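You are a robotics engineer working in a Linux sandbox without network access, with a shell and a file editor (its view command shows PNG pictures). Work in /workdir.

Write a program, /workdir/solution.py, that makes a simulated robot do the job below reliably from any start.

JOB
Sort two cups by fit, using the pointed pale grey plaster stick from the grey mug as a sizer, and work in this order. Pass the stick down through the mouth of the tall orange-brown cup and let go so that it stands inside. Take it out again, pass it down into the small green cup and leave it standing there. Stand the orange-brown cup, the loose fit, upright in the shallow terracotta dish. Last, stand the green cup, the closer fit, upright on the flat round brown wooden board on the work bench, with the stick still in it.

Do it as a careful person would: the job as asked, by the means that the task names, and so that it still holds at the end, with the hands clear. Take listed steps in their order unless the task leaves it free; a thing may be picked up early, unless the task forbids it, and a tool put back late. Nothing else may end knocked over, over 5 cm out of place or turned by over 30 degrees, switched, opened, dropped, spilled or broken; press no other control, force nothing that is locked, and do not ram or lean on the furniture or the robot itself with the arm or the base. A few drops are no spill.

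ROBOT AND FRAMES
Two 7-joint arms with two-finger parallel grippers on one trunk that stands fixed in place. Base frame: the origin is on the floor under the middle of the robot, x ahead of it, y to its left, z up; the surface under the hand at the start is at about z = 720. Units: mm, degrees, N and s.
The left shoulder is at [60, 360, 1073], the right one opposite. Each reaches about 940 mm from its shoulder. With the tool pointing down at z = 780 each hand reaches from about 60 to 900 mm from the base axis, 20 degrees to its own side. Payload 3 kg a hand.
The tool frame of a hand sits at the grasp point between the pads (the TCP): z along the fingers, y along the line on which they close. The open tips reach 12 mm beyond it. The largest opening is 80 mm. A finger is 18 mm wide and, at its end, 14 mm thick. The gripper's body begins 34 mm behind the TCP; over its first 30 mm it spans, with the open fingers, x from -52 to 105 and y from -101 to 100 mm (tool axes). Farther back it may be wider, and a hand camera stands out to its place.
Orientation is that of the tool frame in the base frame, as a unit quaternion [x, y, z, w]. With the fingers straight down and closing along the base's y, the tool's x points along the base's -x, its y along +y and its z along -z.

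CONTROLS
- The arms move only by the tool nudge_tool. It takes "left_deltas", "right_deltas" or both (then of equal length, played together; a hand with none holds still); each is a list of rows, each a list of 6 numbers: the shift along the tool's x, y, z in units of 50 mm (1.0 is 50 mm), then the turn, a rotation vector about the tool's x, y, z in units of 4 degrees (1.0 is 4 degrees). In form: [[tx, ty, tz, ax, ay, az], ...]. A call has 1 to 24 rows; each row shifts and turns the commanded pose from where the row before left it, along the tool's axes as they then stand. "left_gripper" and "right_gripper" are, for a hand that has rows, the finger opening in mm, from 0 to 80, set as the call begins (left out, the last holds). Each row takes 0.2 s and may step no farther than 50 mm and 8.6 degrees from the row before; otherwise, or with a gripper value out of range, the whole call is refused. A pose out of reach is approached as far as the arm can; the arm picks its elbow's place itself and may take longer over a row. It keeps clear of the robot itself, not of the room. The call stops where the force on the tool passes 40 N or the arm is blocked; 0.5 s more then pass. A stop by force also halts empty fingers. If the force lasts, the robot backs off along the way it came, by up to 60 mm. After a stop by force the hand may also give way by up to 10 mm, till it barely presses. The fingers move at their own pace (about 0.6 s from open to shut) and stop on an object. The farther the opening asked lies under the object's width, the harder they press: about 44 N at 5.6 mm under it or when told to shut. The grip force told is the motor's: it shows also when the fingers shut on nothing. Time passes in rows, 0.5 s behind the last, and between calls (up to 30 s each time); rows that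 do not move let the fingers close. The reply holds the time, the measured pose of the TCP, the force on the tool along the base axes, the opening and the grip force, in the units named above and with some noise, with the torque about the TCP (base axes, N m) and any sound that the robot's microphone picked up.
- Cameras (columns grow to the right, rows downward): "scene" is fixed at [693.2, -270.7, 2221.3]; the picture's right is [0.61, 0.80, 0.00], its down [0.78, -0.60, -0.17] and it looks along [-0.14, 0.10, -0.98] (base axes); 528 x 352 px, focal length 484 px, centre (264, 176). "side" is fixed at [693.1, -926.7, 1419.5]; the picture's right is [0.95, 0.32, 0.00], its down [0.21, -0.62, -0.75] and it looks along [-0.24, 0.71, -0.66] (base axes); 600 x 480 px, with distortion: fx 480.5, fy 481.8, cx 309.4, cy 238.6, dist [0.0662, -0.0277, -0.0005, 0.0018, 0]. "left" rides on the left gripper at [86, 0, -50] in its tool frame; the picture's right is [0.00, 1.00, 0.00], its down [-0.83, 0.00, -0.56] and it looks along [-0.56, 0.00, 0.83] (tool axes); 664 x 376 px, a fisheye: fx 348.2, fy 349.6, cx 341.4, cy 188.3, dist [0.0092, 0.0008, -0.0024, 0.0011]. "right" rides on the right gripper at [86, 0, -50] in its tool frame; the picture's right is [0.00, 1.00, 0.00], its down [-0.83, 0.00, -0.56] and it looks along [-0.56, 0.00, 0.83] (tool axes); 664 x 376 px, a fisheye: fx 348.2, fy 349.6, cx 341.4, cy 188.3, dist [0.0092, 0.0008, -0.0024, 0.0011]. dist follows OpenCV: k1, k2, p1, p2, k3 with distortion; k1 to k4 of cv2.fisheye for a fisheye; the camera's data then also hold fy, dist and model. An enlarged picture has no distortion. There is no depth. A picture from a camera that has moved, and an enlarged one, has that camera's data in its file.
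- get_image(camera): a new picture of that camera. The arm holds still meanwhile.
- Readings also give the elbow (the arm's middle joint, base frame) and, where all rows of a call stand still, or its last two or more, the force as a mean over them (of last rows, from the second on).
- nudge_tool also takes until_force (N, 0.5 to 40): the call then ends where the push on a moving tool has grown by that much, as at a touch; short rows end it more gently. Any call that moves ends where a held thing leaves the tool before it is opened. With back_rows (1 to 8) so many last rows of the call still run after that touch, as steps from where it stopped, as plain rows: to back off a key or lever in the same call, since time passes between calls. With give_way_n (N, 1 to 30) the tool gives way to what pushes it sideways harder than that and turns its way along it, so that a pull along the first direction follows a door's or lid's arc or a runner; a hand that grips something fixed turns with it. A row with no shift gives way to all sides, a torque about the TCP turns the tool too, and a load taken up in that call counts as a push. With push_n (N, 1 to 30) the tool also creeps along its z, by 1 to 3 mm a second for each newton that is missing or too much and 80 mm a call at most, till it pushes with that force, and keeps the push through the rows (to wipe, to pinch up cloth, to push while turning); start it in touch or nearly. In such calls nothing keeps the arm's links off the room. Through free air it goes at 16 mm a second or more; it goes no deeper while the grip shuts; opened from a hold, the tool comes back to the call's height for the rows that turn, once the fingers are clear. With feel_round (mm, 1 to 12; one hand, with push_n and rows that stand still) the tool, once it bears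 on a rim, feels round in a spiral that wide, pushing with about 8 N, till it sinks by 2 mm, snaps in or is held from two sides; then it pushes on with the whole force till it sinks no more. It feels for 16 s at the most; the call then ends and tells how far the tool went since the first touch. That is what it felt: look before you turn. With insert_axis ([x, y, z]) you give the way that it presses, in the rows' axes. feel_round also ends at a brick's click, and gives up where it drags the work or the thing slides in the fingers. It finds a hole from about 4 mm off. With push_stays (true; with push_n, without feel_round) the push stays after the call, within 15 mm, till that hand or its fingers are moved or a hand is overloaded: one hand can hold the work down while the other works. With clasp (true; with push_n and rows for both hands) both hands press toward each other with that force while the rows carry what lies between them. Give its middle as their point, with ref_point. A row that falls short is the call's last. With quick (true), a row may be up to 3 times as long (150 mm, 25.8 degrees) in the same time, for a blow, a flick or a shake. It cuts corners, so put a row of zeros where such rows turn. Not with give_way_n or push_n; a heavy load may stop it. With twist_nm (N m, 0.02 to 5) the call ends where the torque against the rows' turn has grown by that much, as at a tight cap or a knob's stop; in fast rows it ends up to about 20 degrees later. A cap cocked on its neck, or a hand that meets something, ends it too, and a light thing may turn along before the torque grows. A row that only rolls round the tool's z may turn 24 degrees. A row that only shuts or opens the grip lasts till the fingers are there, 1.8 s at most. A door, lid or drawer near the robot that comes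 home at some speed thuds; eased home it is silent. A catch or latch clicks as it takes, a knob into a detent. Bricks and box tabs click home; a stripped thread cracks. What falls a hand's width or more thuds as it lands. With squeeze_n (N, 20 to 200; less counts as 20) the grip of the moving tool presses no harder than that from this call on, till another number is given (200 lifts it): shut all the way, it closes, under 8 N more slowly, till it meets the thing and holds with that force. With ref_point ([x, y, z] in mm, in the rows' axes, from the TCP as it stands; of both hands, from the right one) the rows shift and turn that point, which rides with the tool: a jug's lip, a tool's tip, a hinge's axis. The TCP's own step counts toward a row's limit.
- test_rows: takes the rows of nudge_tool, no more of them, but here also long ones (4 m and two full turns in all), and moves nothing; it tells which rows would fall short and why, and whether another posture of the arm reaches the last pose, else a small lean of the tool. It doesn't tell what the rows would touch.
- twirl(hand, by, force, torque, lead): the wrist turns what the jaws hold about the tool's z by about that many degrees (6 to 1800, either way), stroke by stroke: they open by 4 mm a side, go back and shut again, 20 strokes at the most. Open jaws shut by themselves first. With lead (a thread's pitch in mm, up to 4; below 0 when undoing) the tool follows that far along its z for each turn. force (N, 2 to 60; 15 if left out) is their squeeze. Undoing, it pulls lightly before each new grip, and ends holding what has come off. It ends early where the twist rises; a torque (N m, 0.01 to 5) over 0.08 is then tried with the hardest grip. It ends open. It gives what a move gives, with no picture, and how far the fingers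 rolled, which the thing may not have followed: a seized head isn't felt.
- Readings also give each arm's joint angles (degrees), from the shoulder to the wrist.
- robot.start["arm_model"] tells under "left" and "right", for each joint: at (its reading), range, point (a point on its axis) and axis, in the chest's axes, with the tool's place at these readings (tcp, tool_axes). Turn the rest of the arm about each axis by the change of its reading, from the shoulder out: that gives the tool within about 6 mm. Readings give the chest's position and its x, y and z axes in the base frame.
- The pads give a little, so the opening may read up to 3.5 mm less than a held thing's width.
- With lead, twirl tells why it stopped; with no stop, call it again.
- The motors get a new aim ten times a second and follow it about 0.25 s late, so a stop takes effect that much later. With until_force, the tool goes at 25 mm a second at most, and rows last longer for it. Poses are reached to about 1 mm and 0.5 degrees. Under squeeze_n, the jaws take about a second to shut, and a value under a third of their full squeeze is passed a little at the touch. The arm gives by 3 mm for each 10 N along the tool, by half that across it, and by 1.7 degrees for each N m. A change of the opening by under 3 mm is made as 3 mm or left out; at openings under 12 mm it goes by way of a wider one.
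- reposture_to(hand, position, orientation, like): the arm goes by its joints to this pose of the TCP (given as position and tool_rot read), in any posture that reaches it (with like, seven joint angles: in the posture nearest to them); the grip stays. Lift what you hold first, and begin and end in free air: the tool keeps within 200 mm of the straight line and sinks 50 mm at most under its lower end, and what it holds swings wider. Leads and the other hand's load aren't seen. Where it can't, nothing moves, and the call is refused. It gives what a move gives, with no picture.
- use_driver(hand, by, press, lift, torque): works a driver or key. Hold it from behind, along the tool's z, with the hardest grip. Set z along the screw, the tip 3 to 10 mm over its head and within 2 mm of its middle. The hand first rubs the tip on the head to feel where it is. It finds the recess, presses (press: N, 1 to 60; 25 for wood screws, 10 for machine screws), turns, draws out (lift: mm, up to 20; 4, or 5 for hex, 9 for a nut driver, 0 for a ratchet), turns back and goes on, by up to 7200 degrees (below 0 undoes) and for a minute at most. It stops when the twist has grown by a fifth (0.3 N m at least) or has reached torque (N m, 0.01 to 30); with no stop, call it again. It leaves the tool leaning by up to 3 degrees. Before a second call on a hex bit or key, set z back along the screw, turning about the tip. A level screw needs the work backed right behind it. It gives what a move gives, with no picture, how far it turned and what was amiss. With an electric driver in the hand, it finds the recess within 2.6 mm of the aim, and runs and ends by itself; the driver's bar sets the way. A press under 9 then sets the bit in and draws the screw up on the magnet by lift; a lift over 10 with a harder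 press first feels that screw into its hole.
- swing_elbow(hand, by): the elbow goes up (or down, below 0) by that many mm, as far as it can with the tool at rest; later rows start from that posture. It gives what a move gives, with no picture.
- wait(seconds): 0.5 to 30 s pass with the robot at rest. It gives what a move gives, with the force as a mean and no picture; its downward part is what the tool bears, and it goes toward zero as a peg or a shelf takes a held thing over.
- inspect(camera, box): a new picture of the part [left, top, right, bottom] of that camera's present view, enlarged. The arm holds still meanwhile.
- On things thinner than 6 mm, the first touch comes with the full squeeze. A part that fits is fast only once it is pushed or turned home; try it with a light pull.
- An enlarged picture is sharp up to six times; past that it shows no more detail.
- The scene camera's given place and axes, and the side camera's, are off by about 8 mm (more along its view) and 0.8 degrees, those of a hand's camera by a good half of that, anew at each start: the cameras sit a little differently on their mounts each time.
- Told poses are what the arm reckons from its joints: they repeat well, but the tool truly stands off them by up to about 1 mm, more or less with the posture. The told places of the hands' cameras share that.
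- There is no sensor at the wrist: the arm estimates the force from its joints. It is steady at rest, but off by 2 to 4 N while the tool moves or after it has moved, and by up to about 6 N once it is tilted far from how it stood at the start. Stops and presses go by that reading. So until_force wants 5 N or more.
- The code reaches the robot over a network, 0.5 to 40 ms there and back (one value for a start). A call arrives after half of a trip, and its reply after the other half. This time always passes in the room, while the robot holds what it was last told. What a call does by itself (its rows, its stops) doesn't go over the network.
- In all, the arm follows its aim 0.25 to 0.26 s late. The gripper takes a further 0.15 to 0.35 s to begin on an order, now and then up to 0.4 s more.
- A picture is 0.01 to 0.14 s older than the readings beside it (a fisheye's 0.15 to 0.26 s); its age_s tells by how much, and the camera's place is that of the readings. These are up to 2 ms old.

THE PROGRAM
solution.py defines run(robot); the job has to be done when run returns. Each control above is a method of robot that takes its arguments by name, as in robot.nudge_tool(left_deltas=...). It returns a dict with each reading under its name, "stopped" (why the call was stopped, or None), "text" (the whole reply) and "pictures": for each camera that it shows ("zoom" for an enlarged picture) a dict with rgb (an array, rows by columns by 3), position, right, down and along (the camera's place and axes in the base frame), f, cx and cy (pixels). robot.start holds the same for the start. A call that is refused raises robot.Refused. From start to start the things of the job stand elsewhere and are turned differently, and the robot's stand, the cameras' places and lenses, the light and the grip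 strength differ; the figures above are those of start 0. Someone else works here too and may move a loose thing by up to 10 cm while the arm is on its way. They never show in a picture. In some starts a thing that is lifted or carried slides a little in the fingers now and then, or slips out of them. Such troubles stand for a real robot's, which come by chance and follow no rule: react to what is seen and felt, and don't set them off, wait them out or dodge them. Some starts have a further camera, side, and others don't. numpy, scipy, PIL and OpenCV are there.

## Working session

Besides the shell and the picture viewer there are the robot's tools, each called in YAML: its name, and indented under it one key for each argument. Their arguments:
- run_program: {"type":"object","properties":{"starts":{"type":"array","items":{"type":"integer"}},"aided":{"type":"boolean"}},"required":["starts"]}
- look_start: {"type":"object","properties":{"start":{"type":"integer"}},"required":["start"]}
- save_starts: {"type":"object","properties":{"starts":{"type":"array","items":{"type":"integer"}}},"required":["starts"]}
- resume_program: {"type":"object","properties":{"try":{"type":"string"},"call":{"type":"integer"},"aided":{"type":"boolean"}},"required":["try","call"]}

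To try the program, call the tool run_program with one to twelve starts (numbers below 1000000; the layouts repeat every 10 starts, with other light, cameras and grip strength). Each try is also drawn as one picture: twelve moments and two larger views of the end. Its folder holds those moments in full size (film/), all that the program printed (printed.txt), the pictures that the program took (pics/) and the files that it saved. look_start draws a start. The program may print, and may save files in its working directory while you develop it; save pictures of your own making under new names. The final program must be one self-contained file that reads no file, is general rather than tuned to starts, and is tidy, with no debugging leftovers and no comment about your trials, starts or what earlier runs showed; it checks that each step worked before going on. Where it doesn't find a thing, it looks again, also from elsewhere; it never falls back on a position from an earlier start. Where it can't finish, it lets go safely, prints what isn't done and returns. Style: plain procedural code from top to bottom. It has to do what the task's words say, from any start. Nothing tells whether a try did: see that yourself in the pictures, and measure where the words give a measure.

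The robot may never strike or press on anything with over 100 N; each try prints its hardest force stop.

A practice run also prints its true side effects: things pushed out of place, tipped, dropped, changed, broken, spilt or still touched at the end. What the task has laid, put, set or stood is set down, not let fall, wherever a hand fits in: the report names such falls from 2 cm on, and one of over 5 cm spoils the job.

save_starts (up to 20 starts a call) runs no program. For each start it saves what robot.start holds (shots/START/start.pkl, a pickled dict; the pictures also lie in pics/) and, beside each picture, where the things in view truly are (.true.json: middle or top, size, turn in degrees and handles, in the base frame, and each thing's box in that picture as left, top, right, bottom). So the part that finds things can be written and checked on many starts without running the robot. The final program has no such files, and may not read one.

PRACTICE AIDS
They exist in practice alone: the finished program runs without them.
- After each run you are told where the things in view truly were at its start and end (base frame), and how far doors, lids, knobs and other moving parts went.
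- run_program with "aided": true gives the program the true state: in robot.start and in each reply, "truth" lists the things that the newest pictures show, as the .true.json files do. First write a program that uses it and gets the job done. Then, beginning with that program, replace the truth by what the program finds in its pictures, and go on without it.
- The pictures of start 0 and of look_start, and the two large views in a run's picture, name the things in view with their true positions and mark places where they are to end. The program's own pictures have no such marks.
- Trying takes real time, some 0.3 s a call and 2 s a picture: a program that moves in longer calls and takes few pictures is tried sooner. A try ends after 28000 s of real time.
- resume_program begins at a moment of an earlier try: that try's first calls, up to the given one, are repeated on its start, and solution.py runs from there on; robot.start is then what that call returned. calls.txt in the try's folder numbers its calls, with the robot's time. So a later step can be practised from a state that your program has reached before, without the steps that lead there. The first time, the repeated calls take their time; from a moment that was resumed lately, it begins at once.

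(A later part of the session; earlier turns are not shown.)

run_program:
  starts: [62,70,67,105,72,73,74,75,76,77,78,79]
  aided: true

```text
start 62: the program ran to its end; ended at 345 s after 259 calls; force stops 0; side effects: none; picture: runs/033_start62/film.png
truly, at the start (base frame, mm): plaster stopper middle [630.0, -100.0, 782.0], turned -90.0 degrees; brown bisque cup middle [572.0, -296.0, 769.0], turned -82.0 degrees; green cup middle [642.0, -17.0, 751.0], turned 141.0 degrees; terracotta dish middle [632.0, -578.0, 740.0], turned 8.0 degrees; round bat middle [607.0, 241.0, 724.0], turned -33.0 degrees; grey mug middle [649.0, -100.0, 749.0], turned 0.0 degrees
truly, at the end (base frame, mm): plaster stopper middle [600.0, 242.0, 791.0], turned -95.0 degrees; brown bisque cup middle [632.0, -580.0, 776.0], turned -78.0 degrees; green cup middle [604.0, 238.0, 760.0], turned 146.0 degrees; terracotta dish middle [632.0, -578.0, 740.0], turned 8.0 degrees; round bat middle [607.0, 241.0, 724.0], turned -33.0 degrees
truly, parts that move: wheel speed knob turns from 0 (shut) to 200 (open) degrees: 0 at the start, 0 to 0 on the way, 0 at the end; wheel direction switch turns from 14 (shut) to -14 (open) degrees: 14 at the start, 14 to 14 on the way, 14 at the end; wheel power switch turns from 14 (shut) to -14 (open) degrees: 14 at the start, 14 to 14 on the way, 14 at the end; banding wheel head turns from 0 (shut) to 360 (open) degrees: -0 at the start, -0 to -0 on the way, -0 at the end; mister trigger turns from 0 (shut) to 20 (open) degrees: -0 at the start, -0 to -0 on the way, -0 at the end
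Done: the brown cup stands in the dish, the green cup with the stick on the board.

start 70: the program ran to its end; ended at 361 s after 272 calls; force stops 0; side effects: none; picture: runs/033_start70/film.png
truly, at the start (base frame, mm): plaster stopper middle [530.0, -100.0, 782.0], turned -90.0 degrees; brown bisque cup middle [483.0, -214.0, 769.0], turned -173.0 degrees; green cup middle [431.0, -9.0, 751.0], turned -175.0 degrees; terracotta dish middle [563.0, -469.0, 740.0], turned 7.0 degrees; round bat middle [573.0, 216.0, 724.0], turned 97.0 degrees; water pail middle [778.0, 308.0, 907.0], turned -90.0 degrees; small porcelain lump middle [850.0, 51.0, 750.0]; grey mug middle [549.0, -100.0, 749.0], turned 0.0 degrees; throwing sponge middle [730.0, -90.0, 732.0]; wheel speed knob middle [772.0, 515.0, 836.0], turned to 0.0 degrees (shut 0.0, open 200.0); rubber kidney rib middle [729.0, -332.0, 723.0], turned -110.0 degrees
truly, at the end (base frame, mm): plaster stopper middle [566.0, 213.0, 792.0], turned -91.0 degrees; brown bisque cup middle [564.0, -470.0, 776.0], turned -174.0 degrees; green cup middle [573.0, 215.0, 760.0], turned 178.0 degrees; terracotta dish middle [563.0, -469.0, 740.0], turned 7.0 degrees; round bat middle [573.0, 216.0, 724.0], turned 97.0 degrees
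truly, parts that move: wheel speed knob turns from 0 (shut) to 200 (open) degrees: 0 at the start, 0 to 0 on the way, 0 at the end; wheel direction switch turns from 14 (shut) to -14 (open) degrees: 14 at the start, 14 to 14 on the way, 14 at the end; wheel power switch turns from 14 (shut) to -14 (open) degrees: 14 at the start, 14 to 14 on the way, 14 at the end; banding wheel head turns from 0 (shut) to 360 (open) degrees: -0 at the start, -0 to -0 on the way, -0 at the end; mister trigger turns from 0 (shut) to 20 (open) degrees: -0 at the start, -0 to -0 on the way, -0 at the end
Done: the brown cup stands in the dish, the green cup with the stick on the board.

start 67: the program ran to its end; ended at 366 s after 284 calls; force stops 0; side effects: none; picture: runs/033_start67/film.png
truly, at the start (base frame, mm): plaster stopper middle [580.0, 0.0, 782.0], turned -90.0 degrees; brown bisque cup middle [505.0, -209.0, 769.0], turned -31.0 degrees; green cup middle [612.0, 132.0, 751.0], turned -48.0 degrees; terracotta dish middle [554.0, -420.0, 740.0], turned -42.0 degrees; round bat middle [624.0, 337.0, 724.0], turned 74.0 degrees; water pail middle [829.0, 408.0, 907.0], turned -90.0 degrees; grey mug middle [599.0, 0.0, 749.0], turned 0.0 degrees; rubber kidney rib middle [779.0, -232.0, 723.0], turned -110.0 degrees; wooden modeling stick middle [745.0, -390.0, 724.0], turned -85.0 degrees; banding wheel head middle [880.0, -420.0, 796.0], turned to -0.0 degrees (shut 0.0, open 360.0); wooden rib middle [773.0, -99.0, 723.0], turned -78.0 degrees; throwing sponge middle [780.0, 10.0, 732.0]
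truly, at the end (base frame, mm): plaster stopper middle [622.0, 336.0, 792.0], turned -101.0 degrees; brown bisque cup middle [555.0, -422.0, 776.0], turned -26.0 degrees; green cup middle [623.0, 337.0, 760.0], turned -64.0 degrees; terracotta dish middle [554.0, -420.0, 740.0], turned -42.0 degrees; round bat middle [624.0, 337.0, 724.0], turned 74.0 degrees
truly, parts that move: banding wheel head turns from 0 (shut) to 360 (open) degrees: -0 at the start, -0 to -0 on the way, -0 at the end; wheel speed knob turns from 0 (shut) to 200 (open) degrees: 0 at the start, 0 to 0 on the way, 0 at the end; wheel direction switch turns from 14 (shut) to -14 (open) degrees: 14 at the start, 14 to 14 on the way, 14 at the end; wheel power switch turns from 14 (shut) to -14 (open) degrees: 14 at the start, 14 to 14 on the way, 14 at the end; mister trigger turns from 0 (shut) to 20 (open) degrees: -0 at the start, -0 to -0 on the way, -0 at the end
Done: the brown cup stands in the dish, the green cup with the stick on the board.

start 105: the program ran to its end; ended at 490 s after 387 calls; force stops 0; side effects: none; picture: runs/033_start105/film.png
truly, at the start (base frame, mm): plaster stopper middle [580.0, -50.0, 782.0], turned -90.0 degrees; brown bisque cup middle [561.0, -291.0, 769.0], turned 41.0 degrees; green cup middle [500.0, -26.0, 751.0], turned -94.0 degrees; terracotta dish middle [579.0, -472.0, 740.0], turned 97.0 degrees; round bat middle [679.0, 167.0, 724.0], turned 120.0 degrees; water pail middle [829.0, 358.0, 907.0], turned -90.0 degrees; grey mug middle [599.0, -50.0, 749.0], turned 0.0 degrees; throwing sponge middle [780.0, -40.0, 732.0]; small porcelain lump middle [900.0, 101.0, 750.0]
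truly, at the end (base frame, mm): plaster stopper middle [678.0, 165.0, 792.0], turned -105.0 degrees; brown bisque cup middle [578.0, -475.0, 776.0], turned 42.0 degrees; green cup middle [679.0, 167.0, 760.0], turned -100.0 degrees; terracotta dish middle [579.0, -472.0, 740.0], turned 97.0 degrees; round bat middle [679.0, 167.0, 724.0], turned 120.0 degrees
truly, parts that move: wheel speed knob turns from 0 (shut) to 200 (open) degrees: 0 at the start, 0 to 0 on the way, 0 at the end; wheel direction switch turns from 14 (shut) to -14 (open) degrees: 14 at the start, 14 to 14 on the way, 14 at the end; wheel power switch turns from 14 (shut) to -14 (open) degrees: 14 at the start, 14 to 14 on the way, 14 at the end; banding wheel head turns from 0 (shut) to 360 (open) degrees: -0 at the start, -0 to -0 on the way, -0 at the end; mister trigger turns from 0 (shut) to 20 (open) degrees: -0 at the start, -0 to -0 on the way, -0 at the end
Done: the brown cup stands in the dish, the green cup with the stick on the board.

start 72: the program ran to its end; ended at 329 s after 252 calls; force stops 0; side effects: none; picture: runs/033_start72/film.png
truly, at the start (base frame, mm): plaster stopper middle [630.0, -100.0, 782.0], turned -90.0 degrees; brown bisque cup middle [572.0, -296.0, 769.0], turned -82.0 degrees; green cup middle [642.0, -17.0, 751.0], turned 141.0 degrees; terracotta dish middle [632.0, -578.0, 740.0], turned 8.0 degrees; round bat middle [607.0, 241.0, 724.0], turned -33.0 degrees; grey mug middle [649.0, -100.0, 749.0], turned 0.0 degrees; water pail middle [879.0, 308.0, 907.0], turned -90.0 degrees; wooden modeling stick middle [795.0, -490.0, 724.0], turned -85.0 degrees; rubber kidney rib middle [829.0, -332.0, 723.0], turned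 -110.0 degrees; throwing sponge middle [830.0, -90.0, 732.0]
truly, at the end (base frame, mm): plaster stopper middle [611.0, 247.0, 792.0], turned -55.0 degrees; brown bisque cup middle [631.0, -579.0, 776.0], turned -78.0 degrees; green cup middle [606.0, 242.0, 760.0], turned 168.0 degrees; terracotta dish middle [632.0, -578.0, 740.0], turned 8.0 degrees; round bat middle [607.0, 241.0, 724.0], turned -33.0 degrees
truly, parts that move: wheel speed knob turns from 0 (shut) to 200 (open) degrees: 0 at the start, 0 to 0 on the way, 0 at the end; wheel direction switch turns from 14 (shut) to -14 (open) degrees: 14 at the start, 14 to 14 on the way, 14 at the end; wheel power switch turns from 14 (shut) to -14 (open) degrees: 14 at the start, 14 to 14 on the way, 14 at the end; banding wheel head turns from 0 (shut) to 360 (open) degrees: -0 at the start, -0 to -0 on the way, -0 at the end; mister trigger turns from 0 (shut) to 20 (open) degrees: -0 at the start, -0 to -0 on the way, -0 at the end
Done: the brown cup stands in the dish, the green cup with the stick on the board.

start 73: the program ran to its end; ended at 414 s after 297 calls; force stops 0; side effects: none; picture: runs/033_start73/film.png
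truly, at the start (base frame, mm): plaster stopper middle [580.0, -50.0, 782.0], turned -90.0 degrees; brown bisque cup middle [592.0, -197.0, 769.0], turned -83.0 degrees; green cup middle [480.0, 46.0, 751.0], turned 80.0 degrees; terracotta dish middle [562.0, -465.0, 740.0], turned 155.0 degrees; round bat middle [635.0, 306.0, 724.0], turned 83.0 degrees; water pail middle [828.0, 358.0, 907.0], turned -90.0 degrees; grey mug middle [599.0, -50.0, 749.0], turned 0.0 degrees; wooden modeling stick middle [745.0, -440.0, 724.0], turned -85.0 degrees
truly, at the end (base frame, mm): plaster stopper middle [635.0, 300.0, 791.0], turned -102.0 degrees; brown bisque cup middle [563.0, -467.0, 776.0], turned -81.0 degrees; green cup middle [633.0, 304.0, 760.0], turned 87.0 degrees; terracotta dish middle [562.0, -465.0, 740.0], turned 155.0 degrees; round bat middle [635.0, 306.0, 724.0], turned 83.0 degrees
truly, parts that move: wheel speed knob turns from 0 (shut) to 200 (open) degrees: 0 at the start, 0 to 0 on the way, 0 at the end; wheel direction switch turns from 14 (shut) to -14 (open) degrees: 14 at the start, 14 to 14 on the way, 14 at the end; wheel power switch turns from 14 (shut) to -14 (open) degrees: 14 at the start, 14 to 14 on the way, 14 at the end; banding wheel head turns from 0 (shut) to 360 (open) degrees: -0 at the start, -0 to -0 on the way, -0 at the end; mister trigger turns from 0 (shut) to 20 (open) degrees: -0 at the start, -0 to -0 on the way, -0 at the end
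Done: the brown cup stands in the dish, the green cup with the stick on the board.

start 74: the program ran to its end; ended at 306 s after 220 calls; force stops 0; side effects: none; picture: runs/033_start74/film.png
truly, at the start (base frame, mm): plaster stopper middle [630.0, -50.0, 782.0], turned -90.0 degrees; brown bisque cup middle [576.0, -262.0, 769.0], turned 127.0 degrees; green cup middle [666.0, 32.0, 751.0], turned -10.0 degrees; terracotta dish middle [635.0, -521.0, 740.0], turned -33.0 degrees; round bat middle [648.0, 338.0, 724.0], turned 48.0 degrees; water pail middle [878.0, 358.0, 907.0], turned -90.0 degrees; grey mug middle [649.0, -50.0, 749.0], turned 0.0 degrees
truly, at the end (base frame, mm): plaster stopper middle [655.0, 337.0, 792.0], turned -70.0 degrees; brown bisque cup middle [634.0, -522.0, 776.0], turned 125.0 degrees; green cup middle [649.0, 337.0, 760.0], turned 6.0 degrees; terracotta dish middle [635.0, -521.0, 740.0], turned -33.0 degrees; round bat middle [648.0, 338.0, 724.0], turned 48.0 degrees
truly, parts that move: wheel speed knob turns from 0 (shut) to 200 (open) degrees: 0 at the start, 0 to 0 on the way, 0 at the end; wheel direction switch turns from 14 (shut) to -14 (open) degrees: 14 at the start, 14 to 14 on the way, 14 at the end; wheel power switch turns from 14 (shut) to -14 (open) degrees: 14 at the start, 14 to 14 on the way, 14 at the end; banding wheel head turns from 0 (shut) to 360 (open) degrees: -0 at the start, -0 to -0 on the way, -0 at the end; mister trigger turns from 0 (shut) to 20 (open) degrees: -0 at the start, -0 to -0 on the way, -0 at the end
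Done: the brown cup stands in the dish, the green cup with the stick on the board.

start 75: the program ran to its end; ended at 332 s after 249 calls; force stops 0; side effects: none; picture: runs/033_start75/film.png
truly, at the start (base frame, mm): plaster stopper middle [580.0, -50.0, 782.0], turned -90.0 degrees; brown bisque cup middle [561.0, -291.0, 769.0], turned 41.0 degrees; green cup middle [500.0, -26.0, 751.0], turned -94.0 degrees; terracotta dish middle [579.0, -472.0, 740.0], turned 97.0 degrees; round bat middle [679.0, 167.0, 724.0], turned 120.0 degrees; wooden modeling stick middle [745.0, -440.0, 724.0], turned -85.0 degrees; grey mug middle [599.0, -50.0, 749.0], turned 0.0 degrees; rubber kidney rib middle [779.0, -282.0, 723.0], turned -110.0 degrees; banding wheel head middle [880.0, -470.0, 796.0], turned to -0.0 degrees (shut 0.0, open 360.0)
truly, at the end (base frame, mm): plaster stopper middle [679.0, 168.0, 792.0], turned -107.0 degrees; brown bisque cup middle [579.0, -470.0, 776.0], turned 39.0 degrees; green cup middle [679.0, 167.0, 760.0], turned -100.0 degrees; terracotta dish middle [579.0, -472.0, 740.0], turned 97.0 degrees; round bat middle [679.0, 167.0, 724.0], turned 120.0 degrees
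truly, parts that move: banding wheel head turns from 0 (shut) to 360 (open) degrees: -0 at the start, -0 to -0 on the way, -0 at the end; wheel speed knob turns from 0 (shut) to 200 (open) degrees: 0 at the start, 0 to 0 on the way, 0 at the end; wheel direction switch turns from 14 (shut) to -14 (open) degrees: 14 at the start, 14 to 14 on the way, 14 at the end; wheel power switch turns from 14 (shut) to -14 (open) degrees: 14 at the start, 14 to 14 on the way, 14 at the end; mister trigger turns from 0 (shut) to 20 (open) degrees: -0 at the start, -0 to -0 on the way, -0 at the end
Done: the brown cup stands in the dish, the green cup with the stick on the board.

start 76: the program ran to its end; ended at 309 s after 233 calls; force stops 0; side effects: none; picture: runs/033_start76/film.png
truly, at the start (base frame, mm): plaster stopper middle [580.0, -50.0, 782.0], turned -90.0 degrees; brown bisque cup middle [624.0, -203.0, 769.0], turned -77.0 degrees; green cup middle [699.0, -4.0, 751.0], turned 140.0 degrees; terracotta dish middle [601.0, -487.0, 740.0], turned -3.0 degrees; round bat middle [612.0, 304.0, 724.0], turned -30.0 degrees; grey mug middle [599.0, -50.0, 749.0], turned 0.0 degrees; water pail middle [829.0, 358.0, 907.0], turned -90.0 degrees; throwing sponge middle [780.0, -40.0, 732.0]; small porcelain lump middle [900.0, 101.0, 750.0]
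truly, at the end (base frame, mm): plaster stopper middle [614.0, 294.0, 792.0], turned -80.0 degrees; brown bisque cup middle [602.0, -490.0, 776.0], turned -75.0 degrees; green cup middle [611.0, 300.0, 760.0], turned 141.0 degrees; terracotta dish middle [601.0, -487.0, 740.0], turned -3.0 degrees; round bat middle [612.0, 304.0, 724.0], turned -30.0 degrees
truly, parts that move: wheel speed knob turns from 0 (shut) to 200 (open) degrees: 0 at the start, 0 to 0 on the way, 0 at the end; wheel direction switch turns from 14 (shut) to -14 (open) degrees: 14 at the start, 14 to 14 on the way, 14 at the end; wheel power switch turns from 14 (shut) to -14 (open) degrees: 14 at the start, 14 to 14 on the way, 14 at the end; banding wheel head turns from 0 (shut) to 360 (open) degrees: -0 at the start, -0 to -0 on the way, -0 at the end; mister trigger turns from 0 (shut) to 20 (open) degrees: -0 at the start, -0 to -0 on the way, -0 at the end
Done: the brown cup stands in the dish, the green cup with the stick on the board.

start 77: the program ran to its end; ended at 298 s after 220 calls; force stops 0; side effects: none; picture: runs/033_start77/film.png
truly, at the start (base frame, mm): plaster stopper middle [580.0, 0.0, 782.0], turned -90.0 degrees; brown bisque cup middle [505.0, -209.0, 769.0], turned -31.0 degrees; green cup middle [612.0, 132.0, 751.0], turned -48.0 degrees; terracotta dish middle [554.0, -420.0, 740.0], turned -42.0 degrees; round bat middle [624.0, 337.0, 724.0], turned 74.0 degrees; water pail middle [829.0, 408.0, 907.0], turned -90.0 degrees; grey mug middle [599.0, 0.0, 749.0], turned 0.0 degrees; small porcelain lump middle [900.0, 151.0, 750.0]; throwing sponge middle [780.0, 10.0, 732.0]; wheel speed knob middle [822.0, 614.0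, 836.0], turned to 0.0 degrees (shut 0.0, open 200.0)
truly, at the end (base frame, mm): plaster stopper middle [622.0, 337.0, 792.0], turned -103.0 degrees; brown bisque cup middle [554.0, -422.0, 776.0], turned -25.0 degrees; green cup middle [623.0, 337.0, 760.0], turned -68.0 degrees; terracotta dish middle [554.0, -420.0, 740.0], turned -42.0 degrees; round bat middle [624.0, 337.0, 724.0], turned 74.0 degrees
truly, parts that move: wheel speed knob turns from 0 (shut) to 200 (open) degrees: 0 at the start, 0 to 0 on the way, 0 at the end; wheel direction switch turns from 14 (shut) to -14 (open) degrees: 14 at the start, 14 to 14 on the way, 14 at the end; wheel power switch turns from 14 (shut) to -14 (open) degrees: 14 at the start, 14 to 14 on the way, 14 at the end; banding wheel head turns from 0 (shut) to 360 (open) degrees: -0 at the start, -0 to -0 on the way, -0 at the end; mister trigger turns from 0 (shut) to 20 (open) degrees: -0 at the start, -0 to -0 on the way, -0 at the end
Done: the brown cup stands in the dish, the green cup with the stick on the board.

start 78: the program ran to its end; ended at 304 s after 228 calls; force stops 0; side effects: none; picture: runs/033_start78/film.png
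truly, at the start (base frame, mm): plaster stopper middle [580.0, -50.0, 782.0], turned -90.0 degrees; brown bisque cup middle [640.0, -188.0, 769.0], turned 57.0 degrees; green cup middle [688.0, 85.0, 751.0], turned 108.0 degrees; terracotta dish middle [572.0, -425.0, 740.0], turned 8.0 degrees; round bat middle [576.0, 473.0, 724.0], turned -1.0 degrees; grey mug middle [599.0, -50.0, 749.0], turned 0.0 degrees; water pail middle [829.0, 358.0, 907.0], turned -90.0 degrees; rubber kidney rib middle [779.0, -282.0, 723.0], turned -110.0 degrees; wooden rib middle [773.0, -149.0, 723.0], turned -78.0 degrees
truly, at the end (base frame, mm): plaster stopper middle [569.0, 475.0, 792.0], turned -79.0 degrees; brown bisque cup middle [574.0, -426.0, 776.0], turned 53.0 degrees; green cup middle [575.0, 472.0, 760.0], turned 124.0 degrees; terracotta dish middle [572.0, -425.0, 740.0], turned 8.0 degrees; round bat middle [576.0, 473.0, 724.0], turned -1.0 degrees
truly, parts that move: wheel speed knob turns from 0 (shut) to 200 (open) degrees: 0 at the start, 0 to 0 on the way, 0 at the end; wheel direction switch turns from 14 (shut) to -14 (open) degrees: 14 at the start, 14 to 14 on the way, 14 at the end; wheel power switch turns from 14 (shut) to -14 (open) degrees: 14 at the start, 14 to 14 on the way, 14 at the end; banding wheel head turns from 0 (shut) to 360 (open) degrees: -0 at the start, -0 to -0 on the way, -0 at the end; mister trigger turns from 0 (shut) to 20 (open) degrees: -0 at the start, -0 to -0 on the way, -0 at the end
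Done: the brown cup stands in the dish, the green cup with the stick on the board.

start 79: the program ran to its end; ended at 302 s after 220 calls; force stops 0; side effects: none; picture: runs/033_start79/film.png
truly, at the start (base frame, mm): plaster stopper middle [630.0, -50.0, 782.0], turned -90.0 degrees; brown bisque cup middle [568.0, -162.0, 769.0], turned 133.0 degrees; green cup middle [558.0, 42.0, 751.0], turned 61.0 degrees; terracotta dish middle [604.0, -347.0, 740.0], turned -167.0 degrees; round bat middle [708.0, 380.0, 724.0], turned -75.0 degrees; water pail middle [878.0, 358.0, 907.0], turned -90.0 degrees; grey mug middle [649.0, -50.0, 749.0], turned 0.0 degrees; wooden modeling stick middle [795.0, -440.0, 724.0], turned -85.0 degrees; rubber kidney rib middle [829.0, -282.0, 723.0], turned -110.0 degrees; wooden rib middle [823.0, -149.0, 723.0], turned -78.0 degrees
truly, at the end (base frame, mm): plaster stopper middle [706.0, 387.0, 792.0], turned -85.0 degrees; brown bisque cup middle [603.0, -347.0, 776.0], turned 134.0 degrees; green cup middle [709.0, 381.0, 760.0], turned 52.0 degrees; terracotta dish middle [604.0, -347.0, 740.0], turned -167.0 degrees; round bat middle [708.0, 380.0, 724.0], turned -75.0 degrees
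truly, parts that move: wheel speed knob turns from 0 (shut) to 200 (open) degrees: 0 at the start, 0 to 0 on the way, 0 at the end; wheel direction switch turns from 14 (shut) to -14 (open) degrees: 14 at the start, 14 to 14 on the way, 14 at the end; wheel power switch turns from 14 (shut) to -14 (open) degrees: 14 at the start, 14 to 14 on the way, 14 at the end; banding wheel head turns from 0 (shut) to 360 (open) degrees: -0 at the start, -0 to -0 on the way, -0 at the end
Done: the brown cup stands in the dish, the green cup with the stick on the board.
```

```bash
cd /workdir && cat st.py; python st.py 033; for s in 62 70 67 105 73; do echo == $s; grep -n "failed\|lower\|lean [0-9][0-9]" runs/033_start$s/dev.txt | sed -e 's/  */ /g' | cut -c1-170; done
```

```text
import glob,re,collections,numpy as np,sys
S=collections.defaultdict(lambda:([],[]))
for f in sorted(glob.glob('runs/0*/dev.txt')):
    if f[5:8]<sys.argv[1]: continue
    for l in open(f):
        m=re.match(r'\d+s c\d+ (\D+?) ?[\d.]* #\d+ (\D+?) \[.*?\].* (-?\d\.\d\d) err \[(.*?)\]',l)
        if m:
            e=np.linalg.norm(np.array(m[4].split(),float)); S[m[1].strip(),m[2]][int(e>9)].append(float(m[3]))
for k in sorted(S):
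    t,f=S[k]; print(k,len(t),'true low',sorted(t)[:5],'med',np.median(t) if t else None,'| false high',sorted(f)[-5:])
('confirm', 'board') 12 true low [0.42, 0.46, 0.51, 0.52, 0.54] med 0.545 | false high []
('confirm', 'brown cup') 45 true low [0.6, 0.61, 0.62, 0.62, 0.62] med 0.65 | false high []
('confirm', 'dish') 12 true low [0.53, 0.54, 0.54, 0.56, 0.57] med 0.57 | false high []
('confirm', 'green cup') 26 true low [0.44, 0.45, 0.52, 0.52, 0.56] med 0.61 | false high []
('confirm', 'stick') 14 true low [0.57, 0.59, 0.59, 0.59, 0.6] med 0.6 | false high []
('confirm tipped', 'green cup') 1 true low [0.48] med 0.48 | false high []
('held', 'stick') 24 true low [0.45, 0.47, 0.5, 0.51, 0.51] med 0.53 | false high []
('hunt', 'board') 12 true low [0.55, 0.59, 0.6, 0.61, 0.62] med 0.635 | false high []
('hunt', 'brown cup') 12 true low [0.64, 0.67, 0.68, 0.68, 0.7] med 0.7 | false high []
('hunt', 'dish') 12 true low [0.62, 0.63, 0.63, 0.63, 0.64] med 0.64 | false high []
('hunt', 'green cup') 12 true low [0.61, 0.61, 0.62, 0.62, 0.63] med 0.635 | false high []
('hunt', 'stick') 12 true low [0.54, 0.55, 0.57, 0.58, 0.59] med 0.595 | false high []
('locate', 'board') 3 true low [0.58, 0.6, 0.6] med 0.6 | false high []
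('locate', 'brown cup') 41 true low [0.51, 0.51, 0.51, 0.51, 0.51] med 0.56 | false high []
('locate', 'dish') 4 true low [0.62, 0.63, 0.65, 0.65] med 0.64 | false high []
('locate', 'green cup') 31 true low [0.42, 0.47, 0.47, 0.47, 0.48] med 0.53 | false high []
('locate', 'stick') 41 true low [0.43, 0.57, 0.61, 0.62, 0.64] med 0.66 | false high []
('mug', 'mug') 12 true low [0.33, 0.42, 0.43, 0.43, 0.43] med 0.43 | false high []
('neighbour', 'brown cup') 1 true low [0.68] med 0.68 | false high []
('neighbour', 'green cup') 1 true low [0.42] med 0.42 | false high []
('neighbour', 'mug') 0 true low [] med None | false high [0.22, 0.24, 0.27, 0.27]
('peer', 'stick') 17 true low [0.8, 0.81, 0.81, 0.81, 0.81] med 0.82 | false high []
== 62
17:105s c72 lower [ 571.6 -297.2 815.1 32. -0.1] right [ 571.4 -297.3 817.8 32. 0.1] w 25.1 31.9 F [-2.7, -0.1, 1.7] the force on the tool changed by as much as w
25:150s c111 lower [641.8 -17.2 814.7 55.4 0. ] right [642.3 -16.6 818.8 55.3 -0.1] w 24.5 31.7 F [-0.9, -2.4, 3.2] the force on the tool changed by as much as w
33:201s c150 lower [ 639.2 -614.6 817.9 13.9 -0.3] right [ 639.6 -614.1 818.1 14.1 -0.4] w 7.1 32.4 F [-2.0, 0.0, 0.4] the force on the tool changed by as much as w
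40:243s c183 carry failed right [615.2 170.4 811.1 154.9 -56.2] w 0.0 12.2 F [-0.6, 1.9, 3.6] the held thing left the tool; the commanded p
43:270s c202 locate #23 green cup [621.6 136.5 725.8] lean 15@-78 0.51 err [ 0.3 0.5 -0.3] tilt 15
44:278s c208 locate #24 stick [617.6 127.4 733. ] lean 16@-57 0.64 err [0.3 2. 2.7] tilt 13
46:288s c215 confirm tipped #25 green cup [621.6 136.5 725.8] lean 15@-78 0.48 err [ 0.3 0.5 -0.3] tilt 15
50:305s c229 lower [ 606.6 235.2 779.8 -167.2 -56. ] left [ 606.5 235.4 783.8 -167.2 -55.9] w 48.4 31.3 F [-1.9, -0.4, 2.0] the force on the tool changed by as much as w
52:327s c247 locate #28 stick [595.9 229.7 736. ] lean 14@71 0.61 err [ 0.5 0.8 -0.7] tilt 14
== 70
17:105s c72 lower [ 482.3 -213.3 816.2 34.1 0. ] right [ 482.3 -212.6 815.9 33.8 0. ] w 25.8 24.4 F [-0.4, -0.9, 0.9] the force on the tool changed by as much as w
25:152s c111 lower [430. -8.7 815.1 38.5 -0. ] right [430.5 -8.5 816.2 38.4 -0.4] w 25.8 27.0 F [-0.7, -0.5, 0.9] the force on the tool changed by as much as w
32:191s c143 carry failed right [ 496.7 -245.5 868.9 24.2 -0.3] w 0.0 28.0 F [1.3, -1.1, -0.8] the held thing left the tool; the commanded p
46:268s c202 lower [ 577.5 -501.1 817.1 22.8 -0.2] right [ 577.8 -501.6 817. 22.8 -0.4] w 5.1 24.3 F [-0.2, -0.5, -1.0] the force on the tool changed by as much as w
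54:322s c243 lower [ 569.5 215.4 778.7 -170.7 -55.9] left [ 569.3 215.3 778.8 -171.1 -56.3] w 48.2 23.7 F [0.9, -0.8, -0.6] the force on the tool changed by as much as w
== 67
17:104s c72 lower [ 504.4 -208. 815.7 43.7 -0.3] right [ 504.9 -207.8 818.4 43.7 -0.3] w 24.7 26.2 F [-1.1, 2.3, 0.4] the force on the tool changed by as much as w
23:136s c104 carry failed right [ 504.6 -208.8 868.8 64. 0.2] w 0.0 20.7 F [0.0, 1.5, -2.7] the held thing left the tool; the commanded p
25:160s c127 peer #13 stick [ 507.6 -208.3 728.1] lean 15@157 0.83 err [ 0.9 -0.4 0. ] tilt 16
36:224s c175 lower [612.9 131.8 814.8 66.7 -0.1] right [613. 132.9 816.3 66.7 -0.1] w 25.8 26.3 F [-0.9, 1.9, 0.9] the force on the tool changed by as much as w
44:274s c214 lower [ 570.8 -451.4 818.1 28.1 -0. ] right [ 571.4 -452.4 818. 28.2 -0.1] w 6.8 26.1 F [-1.2, 0.8, -0.6] the force on the tool changed by as much as w
52:327s c255 lower [ 619.3 335.5 778.4 -167.4 -55.9] left [ 618.8 335.2 778.6 -167.5 -56.2] w 47.9 24.3 F [0.7, 0.3, 0.9] the force on the tool changed by as much as w
== 105
7:60s c44 hunt #4 stick [580.9 -36.7 720.8] lean 11@-96 0.61 err [-0.2 2.7 -6.2] 
15:96s c65 carry failed right [580.1 -50.3 867.8 35.9 0. ] w 9.9 0.0 F [-1.7, -1.8, -0.8] the held thing left the tool; the commanded p
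24:149s c104 lower [ 560.2 -291. 816.4 32.8 -0.4] right [ 560.6 -291.3 819.3 32.8 -0.3] w 24.3 24.3 F [-0.4, -0.1, 0.2] the force on the tool changed by as much as w
30:182s c136 carry failed right [ 558.2 -293.6 871.8 52.5 -0.2] w 4.4 0.0 F [0.0, -0.7, -0.8] the held thing left the tool; the commanded p
32:206s c159 peer #16 stick [ 562.4 -296. 728.2] lean 18@126 0.83 err [ 0.4 -0.4 0.6] tilt 19
41:256s c200 carry failed right [ 560.8 -291.6 868.4 53. -0.2] w 2.1 0.0 F [-0.3, -1.9, 0.0] the held thing left the tool; the commanded p
48:299s c239 carry failed right [ 522.8 -126.5 926.3 52.2 -0.1] w 16.3 0.0 F [-0.4, -0.8, 2.0] the held thing left the tool; the commanded p
57:346s c278 lower [499.8 -25.8 815. 32.2 -0.1] right [500.2 -25.7 818.5 32.5 0.3] w 24.9 24.2 F [-0.4, -0.2, 0.9] the force on the tool changed by as much as w
65:395s c317 lower [ 586.3 -507.1 817.4 12.8 -0.2] right [ 586.2 -507.7 817.6 12.7 -0.3] w 7.2 31.2 F [-0.1, 0.3, -1.0] the force on the tool changed by as much as w
73:448s c358 lower [ 675.6 166.4 777.9 -172.4 -56. ] left [ 675.8 166.1 778. -172.5 -56.1] w 47.9 30.2 F [-0.9, -0.3, 4.4] the force on the tool changed by as much as w
== 73
17:111s c72 lower [ 591.8 -197.3 815.8 32.1 0.1] right [ 591.8 -197.4 818.1 32. 0.3] w 24.8 27.5 F [1.1, -1.8, 0.9] the force on the tool changed by as much as w
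25:158s c111 lower [480.7 45.6 815.6 59.1 0. ] right [481.7 46.1 820.5 59.3 0.1] w 23.8 27.8 F [-0.8, -0.6, 0.9] the force on the tool changed by as much as w
33:209s c150 lower [ 575.4 -498.1 817.5 23.3 -0.1] right [ 576.5 -498.8 818. 23.2 -0.2] w 5.0 27.8 F [-1.1, -0.1, -2.2] the force on the tool changed by as much as w
40:254s c185 carry failed left [ 480.6 48.6 811.2 -161.7 -56. ] w 39.0 0.1 F [-1.3, -2.3, -1.1] the held thing left the tool; the commanded p
43:287s c208 locate #23 stick [476.2 59.2 727. ] lean 14@-81 0.64 err [ 0.2 1.1 -1.6] tilt 12
48:308s c222 carry failed left [ 476.4 51.2 810.9 -161.7 -55.9] w 29.0 28.3 F [-0.4, -1.6, -0.8] the held thing left the tool; the commanded p
51:340s c246 locate #27 stick [479.8 55.4 726.8] lean 12@-62 0.65 err [ 0. -0.5 -1.3] tilt 12
57:372s c267 lower [ 630.2 305.2 778.6 -170.3 -56.1] left [ 629.9 304.8 778.4 -170.2 -56.4] w 48.0 27.8 F [-1.8, -1.4, 1.0] the force on the tool changed by as much as w
59:396s c285 locate #31 stick [629.6 307.1 735.7] lean 10@-53 0.67 err [ 0.3 -0.5 -0.1] tilt 13
```

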